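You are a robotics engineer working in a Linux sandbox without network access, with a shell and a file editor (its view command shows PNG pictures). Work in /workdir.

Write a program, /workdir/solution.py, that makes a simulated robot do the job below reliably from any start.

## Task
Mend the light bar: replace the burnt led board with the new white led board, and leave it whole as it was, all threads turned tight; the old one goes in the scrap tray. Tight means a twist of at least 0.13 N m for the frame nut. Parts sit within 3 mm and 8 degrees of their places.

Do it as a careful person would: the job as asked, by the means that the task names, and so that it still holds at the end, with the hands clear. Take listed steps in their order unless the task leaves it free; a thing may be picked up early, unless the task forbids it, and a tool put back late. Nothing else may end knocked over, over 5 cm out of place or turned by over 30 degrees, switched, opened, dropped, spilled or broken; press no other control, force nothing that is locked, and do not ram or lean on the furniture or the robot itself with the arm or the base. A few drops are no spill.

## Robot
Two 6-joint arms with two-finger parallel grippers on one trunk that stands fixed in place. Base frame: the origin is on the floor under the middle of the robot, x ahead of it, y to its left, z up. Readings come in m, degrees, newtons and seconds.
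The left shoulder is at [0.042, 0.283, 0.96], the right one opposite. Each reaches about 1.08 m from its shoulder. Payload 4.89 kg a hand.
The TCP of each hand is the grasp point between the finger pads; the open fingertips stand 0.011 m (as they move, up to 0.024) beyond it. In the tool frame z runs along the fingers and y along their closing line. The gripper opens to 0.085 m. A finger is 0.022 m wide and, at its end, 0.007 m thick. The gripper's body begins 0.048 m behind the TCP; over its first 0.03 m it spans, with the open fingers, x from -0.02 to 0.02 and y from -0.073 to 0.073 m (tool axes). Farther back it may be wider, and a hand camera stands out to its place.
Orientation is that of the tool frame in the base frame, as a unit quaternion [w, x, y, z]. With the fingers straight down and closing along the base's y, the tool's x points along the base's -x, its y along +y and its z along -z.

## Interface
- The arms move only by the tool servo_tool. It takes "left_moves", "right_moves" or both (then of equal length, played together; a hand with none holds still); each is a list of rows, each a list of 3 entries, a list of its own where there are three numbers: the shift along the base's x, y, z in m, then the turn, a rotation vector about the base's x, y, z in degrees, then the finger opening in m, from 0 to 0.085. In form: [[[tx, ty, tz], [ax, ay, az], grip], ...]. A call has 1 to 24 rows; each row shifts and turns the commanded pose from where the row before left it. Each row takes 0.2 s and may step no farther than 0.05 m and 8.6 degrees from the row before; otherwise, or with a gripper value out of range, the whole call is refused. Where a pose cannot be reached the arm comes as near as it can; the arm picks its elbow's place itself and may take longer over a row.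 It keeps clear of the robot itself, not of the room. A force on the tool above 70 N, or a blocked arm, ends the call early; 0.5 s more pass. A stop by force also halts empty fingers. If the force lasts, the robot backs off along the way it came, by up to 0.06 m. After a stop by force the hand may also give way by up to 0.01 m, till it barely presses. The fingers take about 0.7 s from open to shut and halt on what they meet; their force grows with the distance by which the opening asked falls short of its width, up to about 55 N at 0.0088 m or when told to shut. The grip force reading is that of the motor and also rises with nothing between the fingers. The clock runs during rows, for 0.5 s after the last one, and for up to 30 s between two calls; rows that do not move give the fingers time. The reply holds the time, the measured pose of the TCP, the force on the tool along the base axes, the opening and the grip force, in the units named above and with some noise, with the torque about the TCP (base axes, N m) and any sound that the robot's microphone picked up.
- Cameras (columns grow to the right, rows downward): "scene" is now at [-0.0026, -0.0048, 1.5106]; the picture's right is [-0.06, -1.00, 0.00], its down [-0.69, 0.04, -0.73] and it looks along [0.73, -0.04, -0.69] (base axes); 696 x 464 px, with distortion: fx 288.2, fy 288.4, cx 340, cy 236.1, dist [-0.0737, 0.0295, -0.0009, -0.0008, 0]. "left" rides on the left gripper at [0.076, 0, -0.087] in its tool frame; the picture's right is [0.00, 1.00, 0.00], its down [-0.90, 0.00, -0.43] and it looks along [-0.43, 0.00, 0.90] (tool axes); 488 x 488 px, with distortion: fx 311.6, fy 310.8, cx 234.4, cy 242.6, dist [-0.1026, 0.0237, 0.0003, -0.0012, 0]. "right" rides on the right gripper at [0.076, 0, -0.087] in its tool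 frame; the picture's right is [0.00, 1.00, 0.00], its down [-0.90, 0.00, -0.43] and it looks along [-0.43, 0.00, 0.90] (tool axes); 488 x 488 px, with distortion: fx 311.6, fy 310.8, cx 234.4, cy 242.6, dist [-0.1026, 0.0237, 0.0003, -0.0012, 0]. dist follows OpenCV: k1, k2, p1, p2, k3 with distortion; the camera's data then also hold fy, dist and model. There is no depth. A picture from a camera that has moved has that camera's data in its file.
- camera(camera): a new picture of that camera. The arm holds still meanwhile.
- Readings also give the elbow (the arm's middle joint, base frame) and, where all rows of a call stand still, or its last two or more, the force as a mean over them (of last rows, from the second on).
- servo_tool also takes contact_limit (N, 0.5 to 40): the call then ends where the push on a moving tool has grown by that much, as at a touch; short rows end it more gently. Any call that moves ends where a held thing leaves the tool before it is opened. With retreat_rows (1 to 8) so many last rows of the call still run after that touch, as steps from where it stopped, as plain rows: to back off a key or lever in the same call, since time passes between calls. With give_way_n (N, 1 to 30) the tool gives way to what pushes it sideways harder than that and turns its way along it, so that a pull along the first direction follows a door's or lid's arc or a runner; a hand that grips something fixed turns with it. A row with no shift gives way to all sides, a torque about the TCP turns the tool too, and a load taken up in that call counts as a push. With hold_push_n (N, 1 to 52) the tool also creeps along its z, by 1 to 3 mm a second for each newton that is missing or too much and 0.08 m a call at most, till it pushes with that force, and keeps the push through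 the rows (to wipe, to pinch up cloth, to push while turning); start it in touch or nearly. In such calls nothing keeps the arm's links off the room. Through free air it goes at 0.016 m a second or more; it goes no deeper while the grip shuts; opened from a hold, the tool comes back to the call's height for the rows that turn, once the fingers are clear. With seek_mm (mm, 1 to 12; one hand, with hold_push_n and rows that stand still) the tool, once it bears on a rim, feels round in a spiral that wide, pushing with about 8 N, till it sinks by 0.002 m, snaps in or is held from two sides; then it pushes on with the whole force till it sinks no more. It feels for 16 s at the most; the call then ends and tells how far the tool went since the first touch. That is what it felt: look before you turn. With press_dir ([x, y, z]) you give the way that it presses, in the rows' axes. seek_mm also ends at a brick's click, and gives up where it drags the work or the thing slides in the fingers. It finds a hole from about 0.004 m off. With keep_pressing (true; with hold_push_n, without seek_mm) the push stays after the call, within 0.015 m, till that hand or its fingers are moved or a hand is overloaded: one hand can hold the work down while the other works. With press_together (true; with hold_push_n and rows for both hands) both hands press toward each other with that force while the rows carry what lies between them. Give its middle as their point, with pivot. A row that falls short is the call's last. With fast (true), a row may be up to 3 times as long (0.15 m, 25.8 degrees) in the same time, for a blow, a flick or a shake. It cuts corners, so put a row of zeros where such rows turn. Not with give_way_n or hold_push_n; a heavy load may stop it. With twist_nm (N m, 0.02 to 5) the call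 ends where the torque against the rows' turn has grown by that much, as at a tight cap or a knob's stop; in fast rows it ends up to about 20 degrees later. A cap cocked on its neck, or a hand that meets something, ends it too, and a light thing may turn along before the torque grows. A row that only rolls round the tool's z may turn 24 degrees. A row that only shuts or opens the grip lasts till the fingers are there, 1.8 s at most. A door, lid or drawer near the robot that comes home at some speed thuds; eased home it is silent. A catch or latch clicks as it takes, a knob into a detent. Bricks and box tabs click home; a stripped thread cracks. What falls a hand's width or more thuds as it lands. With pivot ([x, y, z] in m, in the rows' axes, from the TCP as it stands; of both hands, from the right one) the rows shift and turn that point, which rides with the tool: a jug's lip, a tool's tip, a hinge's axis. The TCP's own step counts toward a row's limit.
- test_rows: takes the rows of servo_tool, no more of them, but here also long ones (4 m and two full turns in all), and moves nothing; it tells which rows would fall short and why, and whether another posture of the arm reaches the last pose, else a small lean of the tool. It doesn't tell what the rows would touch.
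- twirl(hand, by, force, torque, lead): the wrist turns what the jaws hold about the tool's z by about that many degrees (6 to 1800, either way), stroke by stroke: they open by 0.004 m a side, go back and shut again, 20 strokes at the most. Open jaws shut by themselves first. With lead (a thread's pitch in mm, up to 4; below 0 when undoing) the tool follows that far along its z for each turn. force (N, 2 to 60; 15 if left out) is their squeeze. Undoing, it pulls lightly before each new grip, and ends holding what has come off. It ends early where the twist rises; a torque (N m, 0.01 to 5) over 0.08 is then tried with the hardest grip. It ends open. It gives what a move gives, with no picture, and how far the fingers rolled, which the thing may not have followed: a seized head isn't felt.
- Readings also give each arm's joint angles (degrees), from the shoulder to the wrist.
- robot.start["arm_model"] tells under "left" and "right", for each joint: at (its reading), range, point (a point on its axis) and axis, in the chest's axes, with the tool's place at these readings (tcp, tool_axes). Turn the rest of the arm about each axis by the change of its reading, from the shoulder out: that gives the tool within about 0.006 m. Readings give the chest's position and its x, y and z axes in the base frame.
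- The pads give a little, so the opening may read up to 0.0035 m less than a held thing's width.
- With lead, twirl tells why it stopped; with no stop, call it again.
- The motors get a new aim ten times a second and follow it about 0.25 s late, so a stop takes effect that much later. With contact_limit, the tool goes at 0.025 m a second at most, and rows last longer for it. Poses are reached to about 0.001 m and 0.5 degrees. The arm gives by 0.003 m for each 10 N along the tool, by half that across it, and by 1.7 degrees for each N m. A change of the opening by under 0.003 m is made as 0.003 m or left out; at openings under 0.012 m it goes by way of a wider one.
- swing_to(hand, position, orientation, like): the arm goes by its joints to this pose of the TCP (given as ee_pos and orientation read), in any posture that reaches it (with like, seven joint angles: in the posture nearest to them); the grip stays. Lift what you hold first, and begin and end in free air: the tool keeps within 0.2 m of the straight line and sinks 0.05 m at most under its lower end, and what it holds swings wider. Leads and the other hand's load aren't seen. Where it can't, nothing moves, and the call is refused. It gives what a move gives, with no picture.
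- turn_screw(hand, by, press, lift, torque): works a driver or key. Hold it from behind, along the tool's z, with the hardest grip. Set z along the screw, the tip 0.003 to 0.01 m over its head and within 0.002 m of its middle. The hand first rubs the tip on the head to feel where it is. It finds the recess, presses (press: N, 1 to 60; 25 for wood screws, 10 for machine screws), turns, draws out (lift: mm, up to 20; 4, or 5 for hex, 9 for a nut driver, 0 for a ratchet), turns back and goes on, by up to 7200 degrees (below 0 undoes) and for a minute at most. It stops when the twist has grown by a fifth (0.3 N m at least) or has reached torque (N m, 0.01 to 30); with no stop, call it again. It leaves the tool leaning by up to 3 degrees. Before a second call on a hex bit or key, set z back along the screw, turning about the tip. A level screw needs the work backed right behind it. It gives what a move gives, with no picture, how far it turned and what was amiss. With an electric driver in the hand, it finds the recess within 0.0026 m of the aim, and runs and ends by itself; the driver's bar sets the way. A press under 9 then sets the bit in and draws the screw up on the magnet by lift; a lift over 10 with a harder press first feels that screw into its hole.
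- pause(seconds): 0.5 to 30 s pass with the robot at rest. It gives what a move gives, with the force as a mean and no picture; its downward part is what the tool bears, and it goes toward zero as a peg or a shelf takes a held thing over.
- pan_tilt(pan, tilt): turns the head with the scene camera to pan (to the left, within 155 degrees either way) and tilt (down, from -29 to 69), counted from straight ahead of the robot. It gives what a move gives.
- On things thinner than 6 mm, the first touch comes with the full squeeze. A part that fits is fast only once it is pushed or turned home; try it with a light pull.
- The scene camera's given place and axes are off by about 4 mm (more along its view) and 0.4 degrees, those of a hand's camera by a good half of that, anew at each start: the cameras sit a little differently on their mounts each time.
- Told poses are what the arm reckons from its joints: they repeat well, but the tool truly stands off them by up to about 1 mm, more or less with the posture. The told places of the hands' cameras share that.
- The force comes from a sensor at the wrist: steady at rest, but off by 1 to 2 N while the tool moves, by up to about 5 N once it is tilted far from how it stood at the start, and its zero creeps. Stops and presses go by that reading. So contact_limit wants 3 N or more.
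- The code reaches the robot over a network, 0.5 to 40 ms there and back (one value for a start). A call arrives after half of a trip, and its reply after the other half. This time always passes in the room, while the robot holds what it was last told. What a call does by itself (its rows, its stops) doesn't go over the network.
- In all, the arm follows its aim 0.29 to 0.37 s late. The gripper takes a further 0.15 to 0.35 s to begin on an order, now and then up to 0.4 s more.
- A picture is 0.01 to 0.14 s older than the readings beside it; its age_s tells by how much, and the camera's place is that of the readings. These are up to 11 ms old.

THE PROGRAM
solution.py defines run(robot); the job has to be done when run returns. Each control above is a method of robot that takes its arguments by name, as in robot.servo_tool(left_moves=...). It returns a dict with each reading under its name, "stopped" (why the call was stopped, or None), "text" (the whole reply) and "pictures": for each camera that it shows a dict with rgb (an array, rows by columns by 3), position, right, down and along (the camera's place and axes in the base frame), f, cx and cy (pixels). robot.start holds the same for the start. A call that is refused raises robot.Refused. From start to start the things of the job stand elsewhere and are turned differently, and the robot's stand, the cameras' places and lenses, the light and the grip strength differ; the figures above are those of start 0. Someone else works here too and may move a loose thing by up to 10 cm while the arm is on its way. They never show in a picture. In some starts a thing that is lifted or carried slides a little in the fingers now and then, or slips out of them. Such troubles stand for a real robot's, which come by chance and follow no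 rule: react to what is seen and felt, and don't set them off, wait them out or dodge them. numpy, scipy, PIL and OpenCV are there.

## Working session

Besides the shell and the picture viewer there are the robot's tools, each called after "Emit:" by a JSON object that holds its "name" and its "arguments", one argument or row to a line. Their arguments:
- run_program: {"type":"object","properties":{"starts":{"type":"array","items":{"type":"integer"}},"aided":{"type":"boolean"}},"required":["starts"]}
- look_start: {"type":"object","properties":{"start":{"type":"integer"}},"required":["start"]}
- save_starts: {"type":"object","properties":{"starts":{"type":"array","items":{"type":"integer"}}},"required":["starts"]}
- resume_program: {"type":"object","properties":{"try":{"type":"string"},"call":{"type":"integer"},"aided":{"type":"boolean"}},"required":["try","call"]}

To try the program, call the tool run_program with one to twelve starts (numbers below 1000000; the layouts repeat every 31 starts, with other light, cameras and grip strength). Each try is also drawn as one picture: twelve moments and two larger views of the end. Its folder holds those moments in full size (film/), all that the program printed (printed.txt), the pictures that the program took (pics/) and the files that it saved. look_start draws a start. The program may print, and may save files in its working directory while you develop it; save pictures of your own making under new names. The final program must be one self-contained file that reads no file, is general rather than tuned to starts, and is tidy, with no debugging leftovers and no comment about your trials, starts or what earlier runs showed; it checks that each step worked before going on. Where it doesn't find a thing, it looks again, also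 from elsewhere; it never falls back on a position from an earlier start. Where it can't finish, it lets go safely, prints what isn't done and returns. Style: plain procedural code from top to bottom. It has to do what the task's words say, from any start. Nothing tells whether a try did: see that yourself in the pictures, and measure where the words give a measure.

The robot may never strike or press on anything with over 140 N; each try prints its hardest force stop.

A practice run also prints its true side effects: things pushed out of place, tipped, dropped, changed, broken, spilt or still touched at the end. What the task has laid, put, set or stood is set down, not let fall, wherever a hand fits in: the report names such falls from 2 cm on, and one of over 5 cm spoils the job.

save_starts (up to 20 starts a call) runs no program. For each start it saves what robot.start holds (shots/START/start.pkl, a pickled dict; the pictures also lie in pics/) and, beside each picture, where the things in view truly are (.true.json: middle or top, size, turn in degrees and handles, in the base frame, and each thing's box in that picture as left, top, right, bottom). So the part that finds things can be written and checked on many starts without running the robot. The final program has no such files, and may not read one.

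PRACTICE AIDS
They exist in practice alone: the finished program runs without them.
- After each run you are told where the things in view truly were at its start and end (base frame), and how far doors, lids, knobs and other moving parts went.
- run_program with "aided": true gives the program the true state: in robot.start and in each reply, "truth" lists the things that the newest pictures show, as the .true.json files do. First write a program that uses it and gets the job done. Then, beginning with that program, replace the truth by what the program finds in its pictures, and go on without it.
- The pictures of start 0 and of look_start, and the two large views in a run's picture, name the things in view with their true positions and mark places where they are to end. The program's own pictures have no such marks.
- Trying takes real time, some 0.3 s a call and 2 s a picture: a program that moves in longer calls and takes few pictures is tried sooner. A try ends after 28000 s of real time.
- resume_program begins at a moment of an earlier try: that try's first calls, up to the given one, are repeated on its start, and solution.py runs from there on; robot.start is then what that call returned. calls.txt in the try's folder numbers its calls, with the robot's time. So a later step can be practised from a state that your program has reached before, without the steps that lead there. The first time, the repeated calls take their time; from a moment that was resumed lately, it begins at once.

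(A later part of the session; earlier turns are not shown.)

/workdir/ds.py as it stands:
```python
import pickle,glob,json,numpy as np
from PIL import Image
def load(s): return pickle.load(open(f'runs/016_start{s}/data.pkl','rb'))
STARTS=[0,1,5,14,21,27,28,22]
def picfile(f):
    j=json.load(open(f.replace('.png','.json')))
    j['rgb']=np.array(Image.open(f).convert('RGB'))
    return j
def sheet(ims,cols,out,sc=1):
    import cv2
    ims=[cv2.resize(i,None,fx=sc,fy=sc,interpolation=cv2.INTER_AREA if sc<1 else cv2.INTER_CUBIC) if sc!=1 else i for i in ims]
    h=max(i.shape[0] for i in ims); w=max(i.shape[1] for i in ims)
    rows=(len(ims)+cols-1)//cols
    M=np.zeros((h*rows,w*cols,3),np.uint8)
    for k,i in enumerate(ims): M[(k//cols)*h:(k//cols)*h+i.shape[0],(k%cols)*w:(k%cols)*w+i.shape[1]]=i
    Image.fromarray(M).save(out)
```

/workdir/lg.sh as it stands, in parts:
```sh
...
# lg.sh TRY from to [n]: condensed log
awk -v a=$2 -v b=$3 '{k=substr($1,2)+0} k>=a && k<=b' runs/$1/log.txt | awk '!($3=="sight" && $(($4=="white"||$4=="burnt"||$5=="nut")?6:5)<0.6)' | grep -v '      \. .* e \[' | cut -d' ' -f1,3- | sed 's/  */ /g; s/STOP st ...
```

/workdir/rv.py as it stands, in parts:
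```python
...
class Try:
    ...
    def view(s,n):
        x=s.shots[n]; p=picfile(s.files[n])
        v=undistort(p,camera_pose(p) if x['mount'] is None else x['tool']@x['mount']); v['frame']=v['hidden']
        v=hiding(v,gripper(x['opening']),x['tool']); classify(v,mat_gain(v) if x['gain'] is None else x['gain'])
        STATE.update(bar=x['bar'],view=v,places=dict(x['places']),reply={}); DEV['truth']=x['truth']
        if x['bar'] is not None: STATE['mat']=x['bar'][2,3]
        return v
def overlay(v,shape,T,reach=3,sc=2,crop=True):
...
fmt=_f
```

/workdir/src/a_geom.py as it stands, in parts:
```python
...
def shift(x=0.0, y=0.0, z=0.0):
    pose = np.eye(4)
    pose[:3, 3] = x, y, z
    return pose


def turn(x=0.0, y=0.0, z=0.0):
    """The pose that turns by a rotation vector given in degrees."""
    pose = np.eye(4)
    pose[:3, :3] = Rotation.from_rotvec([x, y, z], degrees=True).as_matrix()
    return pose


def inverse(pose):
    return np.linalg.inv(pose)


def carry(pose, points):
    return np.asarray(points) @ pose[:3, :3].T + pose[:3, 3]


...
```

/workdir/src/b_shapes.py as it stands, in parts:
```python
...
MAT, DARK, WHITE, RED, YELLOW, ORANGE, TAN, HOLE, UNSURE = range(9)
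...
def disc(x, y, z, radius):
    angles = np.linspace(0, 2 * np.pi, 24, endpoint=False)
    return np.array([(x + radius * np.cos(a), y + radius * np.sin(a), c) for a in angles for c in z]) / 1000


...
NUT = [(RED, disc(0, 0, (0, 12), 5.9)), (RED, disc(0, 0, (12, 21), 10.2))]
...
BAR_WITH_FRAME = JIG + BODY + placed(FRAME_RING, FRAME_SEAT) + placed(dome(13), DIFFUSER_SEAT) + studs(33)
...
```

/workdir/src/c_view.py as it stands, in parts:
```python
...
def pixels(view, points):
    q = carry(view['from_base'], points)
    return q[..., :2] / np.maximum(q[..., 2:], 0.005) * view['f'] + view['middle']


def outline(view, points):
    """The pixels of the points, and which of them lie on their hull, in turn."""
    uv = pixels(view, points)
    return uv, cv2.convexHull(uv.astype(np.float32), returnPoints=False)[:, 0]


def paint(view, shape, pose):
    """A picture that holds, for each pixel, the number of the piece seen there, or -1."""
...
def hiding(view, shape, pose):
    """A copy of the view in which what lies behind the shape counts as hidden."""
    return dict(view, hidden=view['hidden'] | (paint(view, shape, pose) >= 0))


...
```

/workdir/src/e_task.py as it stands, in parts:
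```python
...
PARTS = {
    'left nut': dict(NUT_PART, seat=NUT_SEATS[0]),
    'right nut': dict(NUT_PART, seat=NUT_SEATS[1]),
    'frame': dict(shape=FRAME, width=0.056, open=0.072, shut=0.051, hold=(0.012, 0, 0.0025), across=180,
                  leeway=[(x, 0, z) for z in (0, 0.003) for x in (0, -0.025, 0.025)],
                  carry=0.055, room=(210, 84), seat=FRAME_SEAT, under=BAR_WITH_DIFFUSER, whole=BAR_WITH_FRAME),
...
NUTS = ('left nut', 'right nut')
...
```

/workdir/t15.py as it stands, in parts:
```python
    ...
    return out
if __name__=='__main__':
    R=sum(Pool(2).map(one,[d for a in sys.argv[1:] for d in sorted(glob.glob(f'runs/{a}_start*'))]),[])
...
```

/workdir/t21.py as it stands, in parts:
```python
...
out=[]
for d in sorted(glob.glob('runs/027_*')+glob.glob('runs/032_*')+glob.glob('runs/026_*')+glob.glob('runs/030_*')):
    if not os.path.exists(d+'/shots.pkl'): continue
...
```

```bash
cd /workdir && for s in 220 215; do echo "-- $s"; sed -n '/===== screw_on right/,$p' runs/033_start$s/log.txt | grep -v '      \. .* e \[' | grep -v "free\|grasp\|nut fits\|twist_nm" | sed 's/  */ /g; s/STOP stopped in//' | cut -d' ' -f1,3- | awk '!($2=="sight" && $5<0.8)' | awk '{k=$1 $2} k!=p {print} {p=k}' | grep -v "slid\|contact_limit" | cut -c1-110 | head -32; done; echo -- 218; grep "sight right nut" runs/033_start218/log.txt | awk '$6>.8' | sed -n 4,7p | cut -c1-110
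```

```text
-- 220
#397 ===== screw_on right nut
#400 sight right nut 1.00 0.99 1.00 [0.8418 0.1031 0.7579 h-22.1 t0.0] 
#406 sight right nut 1.00 0.99 0.93 [0.8418 0.1030 0.8049 h-21.8 t1.6] 
#409 sight right nut 1.00 0.99 0.92 [0.9194 0.1044 0.8044 h-19.6 t0.3] 
#409 measure bar 0.73 0.96 [0.9206 0.1899 0.7584 h89.5 t0.0] 
#412 lowered 1.49 [0.10 -0.14 -1.52 0.15 0.09 -0.20]
#414 strokes 1 0
#414 LOST right nut
#415 NOTE rebased 2.80
#416 NOTE rebased 2.90
#418 search right nut
#418 nut off seat 15.66
#418 NOTE stand up right nut 88.68 False
#433 sight right nut 0.90 0.97 0.78 [0.8334 0.4410 0.8137 h150.9 t88.9] 
#436 lowered -0.15 [0.24 -0.19 0.12 -0.12 0.14 -0.02]
#440 sight right nut 1.00 0.99 1.00 [0.8336 0.4422 0.7679 h149.4 t91.3] 
#440 NOTE stand up right nut 91.33 False
#444 sight right nut 1.00 0.99 1.00 [0.8351 0.4433 0.7697 h150.0 t88.9] 
#450 sight right nut 1.00 0.98 0.80 [0.8357 0.4440 0.8127 h149.7 t89.1] 
#453 sight right nut 0.97 0.98 0.90 [0.8294 0.4287 0.8040 h-124.8 t0.1] 
#456 lowered -0.01 [0.20 -0.48 0.35 0.04 -0.10 -0.03]
#460 sight right nut 0.81 0.99 1.00 [0.8291 0.4292 0.7582 h-124.8 t0.0] 
#463 sight right nut 1.00 0.99 1.00 [0.8293 0.4295 0.7579 h0.7 t0.0] 
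#469 sight right nut 1.00 0.99 0.94 [0.8292 0.4300 0.8044 h0.7 t1.4] 
#472 sight right nut 1.00 0.99 0.93 [0.9198 0.1042 0.8036 h-19.6 t0.4] 
#472 measure bar 0.68 0.96 [0.9205 0.1890 0.7583 h89.3 t0.0] 
#475 lowered 1.05 [-1.32 0.36 -0.88 0.02 -0.26 -0.25]
#487 NOTE rebased 2.05
#531 twists 0.00 [0.00 0.13 0.13 0.19 0.19 0.25 0.27]
#531 strokes 22 0.26
#535 sight right nut 0.95 0.99 1.00 [0.9199 0.1037 0.7927 h1.9 t0.0] 
#535 nut off seat 1.62
-- 215
#400 ===== screw_on right nut
#404 search right nut
#404 sight right nut 1.00 0.99 1.00 [0.7526 0.0097 0.7650 h22.1 t70.2] 
#404 NOTE stand up right nut 70.20 False
#411 sight right nut 0.92 0.99 1.00 [0.7516 0.0091 0.7652 h21.4 t67.4] 
#417 sight right nut 0.83 0.96 0.80 [0.7516 0.0098 0.8103 h21.3 t66.3] 
#420 sight right nut 0.81 0.95 0.77 [0.7816 0.2394 0.8116 h-33.1 t69.9] 
#423 lowered 1.74 [0.24 -0.01 -1.74 0.07 -0.29 -0.02]
#427 sight right nut 0.98 0.99 1.00 [0.7817 0.2400 0.7658 h-33.3 t68.8] 
#427 NOTE stand up right nut 68.76 False
#431 sight right nut 1.00 0.99 1.00 [0.7818 0.2404 0.7652 h-33.1 t68.8] 
#437 sight right nut 1.00 0.99 0.80 [0.7823 0.2413 0.8102 h-32.9 t67.9] 
#440 sight right nut 1.00 0.99 0.90 [0.7752 0.2298 0.8048 h31.0 t0.4] 
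#443 lowered -1.33 [-1.20 0.44 0.59 0.01 0.41 -0.22]
#447 sight right nut 0.86 1.00 1.00 [0.7755 0.2343 0.7827 h27.5 t157.1] 
#447 NOTE stand up right nut 157.13 False
#450 sight right nut 1.00 0.99 1.00 [0.7745 0.2326 0.7586 h27.5 t0.0] 
#453 sight right nut 1.00 0.99 1.00 [0.7746 0.2306 0.7583 h-14.7 t0.0] 
#459 sight right nut 1.00 0.99 0.94 [0.7749 0.2309 0.8052 h-14.7 t0.6] 
#462 sight right nut 1.00 0.99 0.93 [0.8709 -0.0966 0.8055 h-32.4 t0.6] 
#462 measure bar 0.81 0.95 [0.8706 -0.0113 0.7585 h89.8 t0.0] 
#465 lowered 0.78 [-0.61 0.08 -0.64 -0.01 -0.06 0.16]
#499 twists 0.02 [0.00 -0.02 0.01 0.01 0.00 0.00 0.00 0.02 0.01 -0.01 0.03 0.00 0.01 0.02 0.00 0.02 0.04 0.02 
#532 twists 0.03 [0.00 -0.01 -0.01 -0.01 0.03 0.03 -0.03 0.02 0.02 -0.03 0.04 0.00 0.01 0.00 0.06 0.00 0.04 0.
#569 twists 0.00 [0.00 0.03 -0.01 -0.02 -0.02 0.06 0.04 -0.01 0.04 0.01 0.03 0.05 0.01 0.07 0.06 0.04 0.01 0.0
#600 twists -0.01 [0.00 0.04 0.03 -0.00 0.08 0.05 0.04 0.04 0.02 0.03 0.03 0.03 0.04 0.06 0.04 0.09 0.05 0.09 
#637 twists 0.02 [0.00 0.01 -0.00 -0.01 0.02 0.01 -0.00 -0.02 0.01 0.04 -0.01 0.01 -0.00 0.02 0.04 0.03 0.10 0
#647 twists 0.00 [0.00 0.19 0.24 0.29]
#647 strokes 19 0.27
#651 sight right nut 0.98 0.99 1.00 [0.8692 -0.0968 0.7920 h0.9 t0.0] 
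#651 nut off seat 1.33
#651 ===== recheck burnt board
-- 218
#185 503.1 sight right nut 0.98 0.99 1.00 [0.6925 -0.0470 0.7582 h-36.4 t0.0] 
#408 989.1 sight right nut 1.00 1.00 1.00 [0.7128 -0.1058 0.7683 h29.7 t89.6] 
#414 998.8 sight right nut 1.00 1.00 1.00 [0.7125 -0.1048 0.7680 h29.1 t88.2] 
#420 1008.2 sight right nut 1.00 0.97 0.81 [0.7126 -0.1047 0.8151 h29.1 t90.1] 
```

```bash
cd /workdir && awk '{k=substr($1,2)+0} k>=410 && k<=416' runs/033_start220/log.txt | sed 's/  */ /g' | cut -c1-200; cat > t23.py <<'E'
from rv import *
import sys
dev=lambda *a:None
for t in ('031_start206','033_start215','033_start218'):
    S=Try('runs/'+t); L=open('runs/'+t+'/log.txt').read().split('\n')
    steps=[(int(l.split()[0][1:]),' '.join(l.split()[3:5])) for l in L if '=====' in l]
    n0=[n for n,s in steps if s=='lay_aside frame'][0]; P=S.shots[min(n for n in S.shots if n>n0)]['places']['right nut']; out=[]
    for n in sorted(S.shots):
        if n0<=n<=[n for n,s in steps if s=='screw_on right'][0]+4:
            v=S.view(n); a=(paint(v,NUT,P)>=0)&~v['hidden']
            if a.sum()>100: out.append(f"{n}{S.shots[n]['hand'][0]}:{v['likely'][RED][a].mean():.1f}")
    print(t,fmt(P),[f'{n} {s}' for n,s in steps[3:]]); print('   ',' '.join(out))
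E
python3 t23.py
```

```text
#410 1004.3 . l 6 [916.40 102.10 841.80] e [0.00 -0.30 0.10] op 20.00 F [-0.20 -0.10 -0.10] Tz -0.02 el 31.50 
#411 1005.1 . l 1 {'contact_limit': 3.5} [916.30 102.10 838.00] e [-0.10 -0.30 0.20] op 20.00 F [-0.40 -0.30 -0.30] Tz 0.01 el 31.80 
#412 1006.5 . l 4 {'contact_limit': 3.5} [916.20 102.10 834.30] e op 20.00 F [-0.10 -0.60 0.40] Tz 0.01 el 32.10 STOP stopped in row 4 (left hand): the force on the tool changed by as much as was aske
#412 1006.5 lowered 1.49 [0.10 -0.14 -1.52 0.15 0.09 -0.20]
#413 1009.4 . l 11 [918.00 107.10 834.10] e [-0.40 -0.30 0.30] op 20.00 F [-0.40 0.40 -0.30] Tz -0.02 el 32.10 
#414 1013.8 . l 13 [916.70 102.20 836.60] e [0.30 -0.20 2.70] op 15.20 F [-0.40 -1.10 5.30] Tz 0.00 el 32.10 
#414 1013.8 strokes 1 0
#414 1013.8 LOST right nut
#415 1015.5 . l 1 [916.40 102.30 836.70] e [0.00 -0.10 2.80] op 32.40 F [-0.50 -0.20 -0.60] Tz -0.02 el 32.30 
#415 1015.5 NOTE rebased 2.80
#416 1017.3 . l 6 [916.30 102.20 878.80] e [-0.10 -0.10 -2.90] op 32.40 F [0.30 -0.40 -0.10] Tz -0.02 el 28.20 
#416 1017.3 NOTE rebased 2.90
031_start206 [0.7430 -0.0453 0.7590 h28.6 t0.0] ['189 lay_aside frame', '212 lay_aside diffuser', '234 scrap burnt', '257 put_on white', '279 put_on diffuser', '302 put_on frame', '324 screw_on left', '401 screw_on right']
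    189r:1.0 196l:0.9 238r:0.9 241r:1.0 247r:1.0 260r:1.0 263r:0.0 269r:0.0 272r:0.0 279r:0.0 305l:0.0 324l:0.0 327l:0.0 333l:0.0 404l:0.0
033_start215 [0.7936 -0.0974 0.7593 h24.1 t0.0] ['188 lay_aside frame', '211 lay_aside diffuser', '233 scrap burnt', '256 put_on white', '278 put_on diffuser', '301 put_on frame', '323 screw_on left', '400 screw_on right', '651 recheck burnt']
    188r:1.0 237r:0.9 240r:1.0 246r:1.0 259r:0.9 271r:0.9 278r:1.0 326l:0.9 332l:0.9 404r:0.0
033_start218 [0.6925 -0.0470 0.7582 h-36.4 t0.0] ['185 lay_aside frame', '207 lay_aside diffuser', '229 scrap burnt', '255 put_on white', '277 put_on diffuser', '300 put_on frame', '322 screw_on left', '402 screw_on right', '524 recheck burnt']
    185l:1.0 191l:0.7 233r:0.9 236r:0.9 242r:1.0 258r:0.9 261r:0.0 267r:0.0 270r:0.0 277r:0.0 303l:0.0 322l:0.0 325l:0.0 331l:0.0 405l:0.0
```

```bash
cd /workdir && cat > t24.py <<'E'
from rv import *
M=[o for o in pickle.load(open('mb.pkl','rb')) if o['step']!='init']; R=pickle.load(open('mb_res.pkl','rb'))
ims=[]
for st in ('screw_on left','screw_on right'):
    L=sorted([(r['D tilt'][1],i) for i,(r,o) in enumerate(zip(R,M)) if o['step']==st])
    for e,i in (L[0],L[len(L)//2]):
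        o=M[i]; S=Try(o['d']); v=S.view(o['n']); x=S.shots[o['n']]
        v=hiding(v,NUT,x['tool']@inverse(x['grip']))
        T=shift(*o['truth']['centre'][:2],0.76)@turn(z=o['truth']['yaw']+180)
        print(o['d'],o['n'],round(e,1),[(t['name'][:9],t['centre']) for t in x['truth'] if t['name'] in('clamp frame','opal diffuser','light bar housing')])
        im=overlay(v,BAR_WITH_FRAME,T,sc=2,crop=False); im=im[300:800]; ims.append(im[:,:750] if 'left' in st else im[:,-750:])
cv2.imwrite('o.png',np.vstack([np.hstack(ims[:2]),np.hstack(ims[2:])])[...,::-1])
E
python3 t24.py
```

```text
runs/026_start13 284 -2.4 [('opal diff', [0.92, 0.139, 0.791]), ('clamp fra', [0.92, 0.139, 0.788]), ('light bar', [0.92, 0.139, 0.779])]
runs/027_start56 334 -0.7 [('opal diff', [0.92, 0.189, 0.791]), ('clamp fra', [0.92, 0.19, 0.788]), ('light bar', [0.92, 0.19, 0.779])]
runs/026_start27 361 -2.5 [('opal diff', [0.869, 0.039, 0.791]), ('clamp fra', [0.869, 0.039, 0.788]), ('light bar', [0.869, 0.04, 0.779])]
runs/026_start6 408 -1.1 [('opal diff', [0.869, 0.089, 0.791]), ('clamp fra', [0.869, 0.089, 0.788]), ('light bar', [0.87, 0.089, 0.779])]
```

View /workdir/o.png

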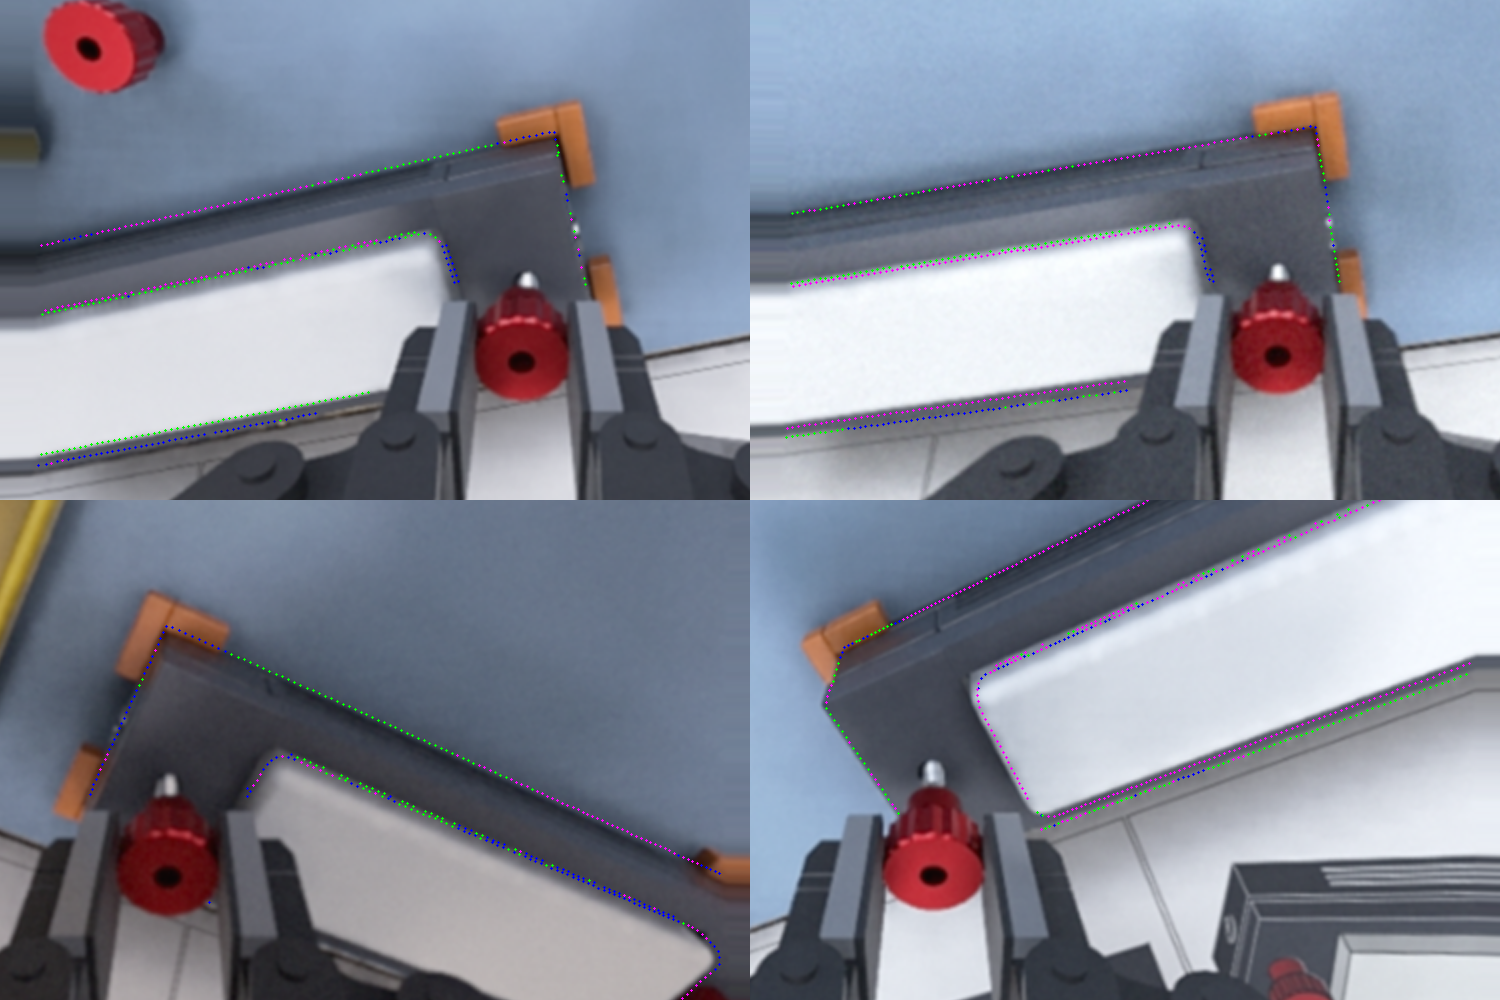

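```bash
cd /workdir && cat > t25.py <<'E'
from rv import *
from multiprocessing import Pool
cv2.setNumThreads(1)
STUD=[(WHITE, disc(0, 0, (0, 5), 2.5))]
def stud_in(view, guess, k):
    near = (paint(view, [(DARK, disc(0, 0, (0, 5), 8))], guess) >= 0) & ~view['hidden']
    light = view['rgb'].min(axis=2)[near]
    bright = light > k * np.median(light)
    found=[]
    for x, y in product(np.arange(-0.0036, 0.0037, 0.0003), repeat=2):
        area = paint(view, STUD, guess @ shift(x, y))[near] >= 0
        found.append(((area & bright).sum() / ((area | bright).sum() + 1), x, y))
    m=np.zeros_like(near); m[near]=bright
    return max(found),m
J=[]
for d in sorted(glob.glob('runs/027_*')+glob.glob('runs/026_*')+glob.glob('runs/031_*')+glob.glob('runs/033_*')):
    step=''
    L=open(d+'/log.txt').read().split('\n')
    for i,l in enumerate(L):
        w=l.split()
        if len(w)>3 and w[2]=='=====': step=' '.join(w[3:6])
        if len(w)>3 and w[2]=='measure' and step.startswith('screw') and 'measure' not in L[i+1]:
            low=[x for x in L[i:i+6] if 'lowered' in x]
            J.append((d,int(w[0][1:]),step[9:],shift(float(w[6][1:]),float(w[7]),float(w[8]))@turn(z=float(w[9][1:])),low[0].split(None,3)[3] if low else ''))
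def one(j):
    d,n,name,bar,low=j; S=Try(d); v=S.view(n); x=S.shots[n]; v=hiding(v,NUT,x['tool']@inverse(x['grip']))
    g=bar@PARTS[name]['seat']; (s,dx,dy),m=stud_in(v,g,1.35); P=g@shift(dx,dy)
    tr=[t for t in x['truth'] if 'housing' in t['name']]
    e=(np.array([g[1,3],P[1,3]])-tr[0]['centre'][1]-PARTS[name]['seat'][0,3])*1000 if tr else np.array([np.nan]*2)
    im=(255*(v['rgb']/255)**.7).astype(np.uint8); u=pixels(v,P[:3,3]).astype(int); im=cv2.resize(im[u[1]-20:u[1]+24,u[0]-22:u[0]+22],None,fx=3,fy=3,interpolation=cv2.INTER_CUBIC)
    uv,h=outline(v,carry(P,STUD[0][1])); cv2.polylines(im,[np.round((uv[h]-u+[22.5,20.5])*3-.5).astype(np.int32)],True,(0,255,0),1)
    cv2.putText(im,f'{s:.2f} {dx*1000:.1f} {dy*1000:.1f}',(2,12),0,.42,(255,255,0),1)
    return s,dx*1000,dy*1000,e,im
if __name__=='__main__':
    with Pool(2) as P: R=P.map(one,J)
    for nm in NUTS:
        a=np.array([[r[0],r[1],r[2],*r[3]] for r,j in zip(R,J) if j[2]==nm]); print(nm,len(a),'iou,dx,dy,e0,e1 mean',np.nanmean(a,0),'sd',np.nanstd(a,0),'min',np.nanmin(a,0),'max',np.nanmax(a,0))
    for r,j in zip(R,J):
        if 'start220' in j[0] or 'start206' in j[0] or 'start210' in j[0]: print(j[0],j[1],j[2],np.round(r[:3],2),j[4])
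    ims=[r[4] for r in sorted(R,key=lambda r:r[0])]; ims=ims[:33]+ims[33::6][:11]
    cv2.imwrite('o.png',np.vstack([np.hstack(ims[i:i+11]) for i in range(0,len(ims)-10,11)])[...,::-1])
E
time python3 t25.py
```

```text
left nut 44 iou,dx,dy,e0,e1 mean [ 0.82  0.4   0.74 -0.44 -0.08] sd [0.07 0.58 0.35 0.78 0.58] min [ 0.59 -1.2  -0.   -1.7  -1.4 ] max [0.91 1.8  1.5  1.4  1.2 ]
right nut 52 iou,dx,dy,e0,e1 mean [ 0.81  0.42  0.49 -0.67 -0.13] sd [0.07 0.65 0.47 0.71 0.63] min [ 0.66 -1.5  -0.6  -1.6  -1.3 ] max [0.94 1.5  1.5  0.9  1.3 ]
runs/031_start206 336 left nut [0.77 1.8  0.3 ] 2.15 [-0.18 0.63 -2.14 -0.11 0.03 -0.48]
runs/031_start206 457 right nut [0.73 1.5  0.3 ] 1.30 [0.04 1.07 -1.30 0.01 -0.17 0.16]
runs/031_start210 337 left nut [0.83 0.3  0.9 ] 0.80 [-0.54 0.45 -0.79 -0.29 0.48 -0.01]
runs/031_start210 412 right nut [0.82 0.6  0.6 ] 1.01 [-0.13 0.85 -1.01 -0.33 0.08 -0.20]
runs/033_start220 334 left nut [ 0.9 -0.3  0.9] 0.03 [-0.66 0.10 -0.01 -0.01 0.01 0.26]
runs/033_start220 409 right nut [0.74 0.9  0.9 ] 1.49 [0.10 -0.14 -1.52 0.15 0.09 -0.20]
runs/033_start220 472 right nut [0.73 1.2  1.2 ] 1.05 [-1.32 0.36 -0.88 0.02 -0.26 -0.25]
real	0m16.464s
user	0m30.139s
sys	0m0.431s
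```

View /workdir/o.png

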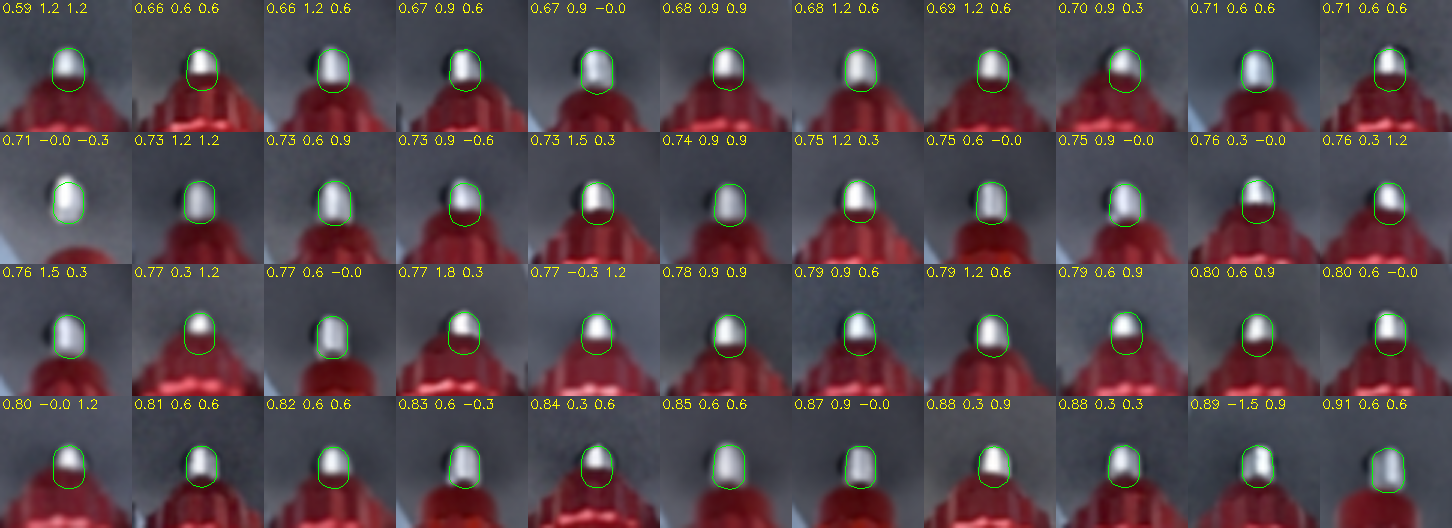

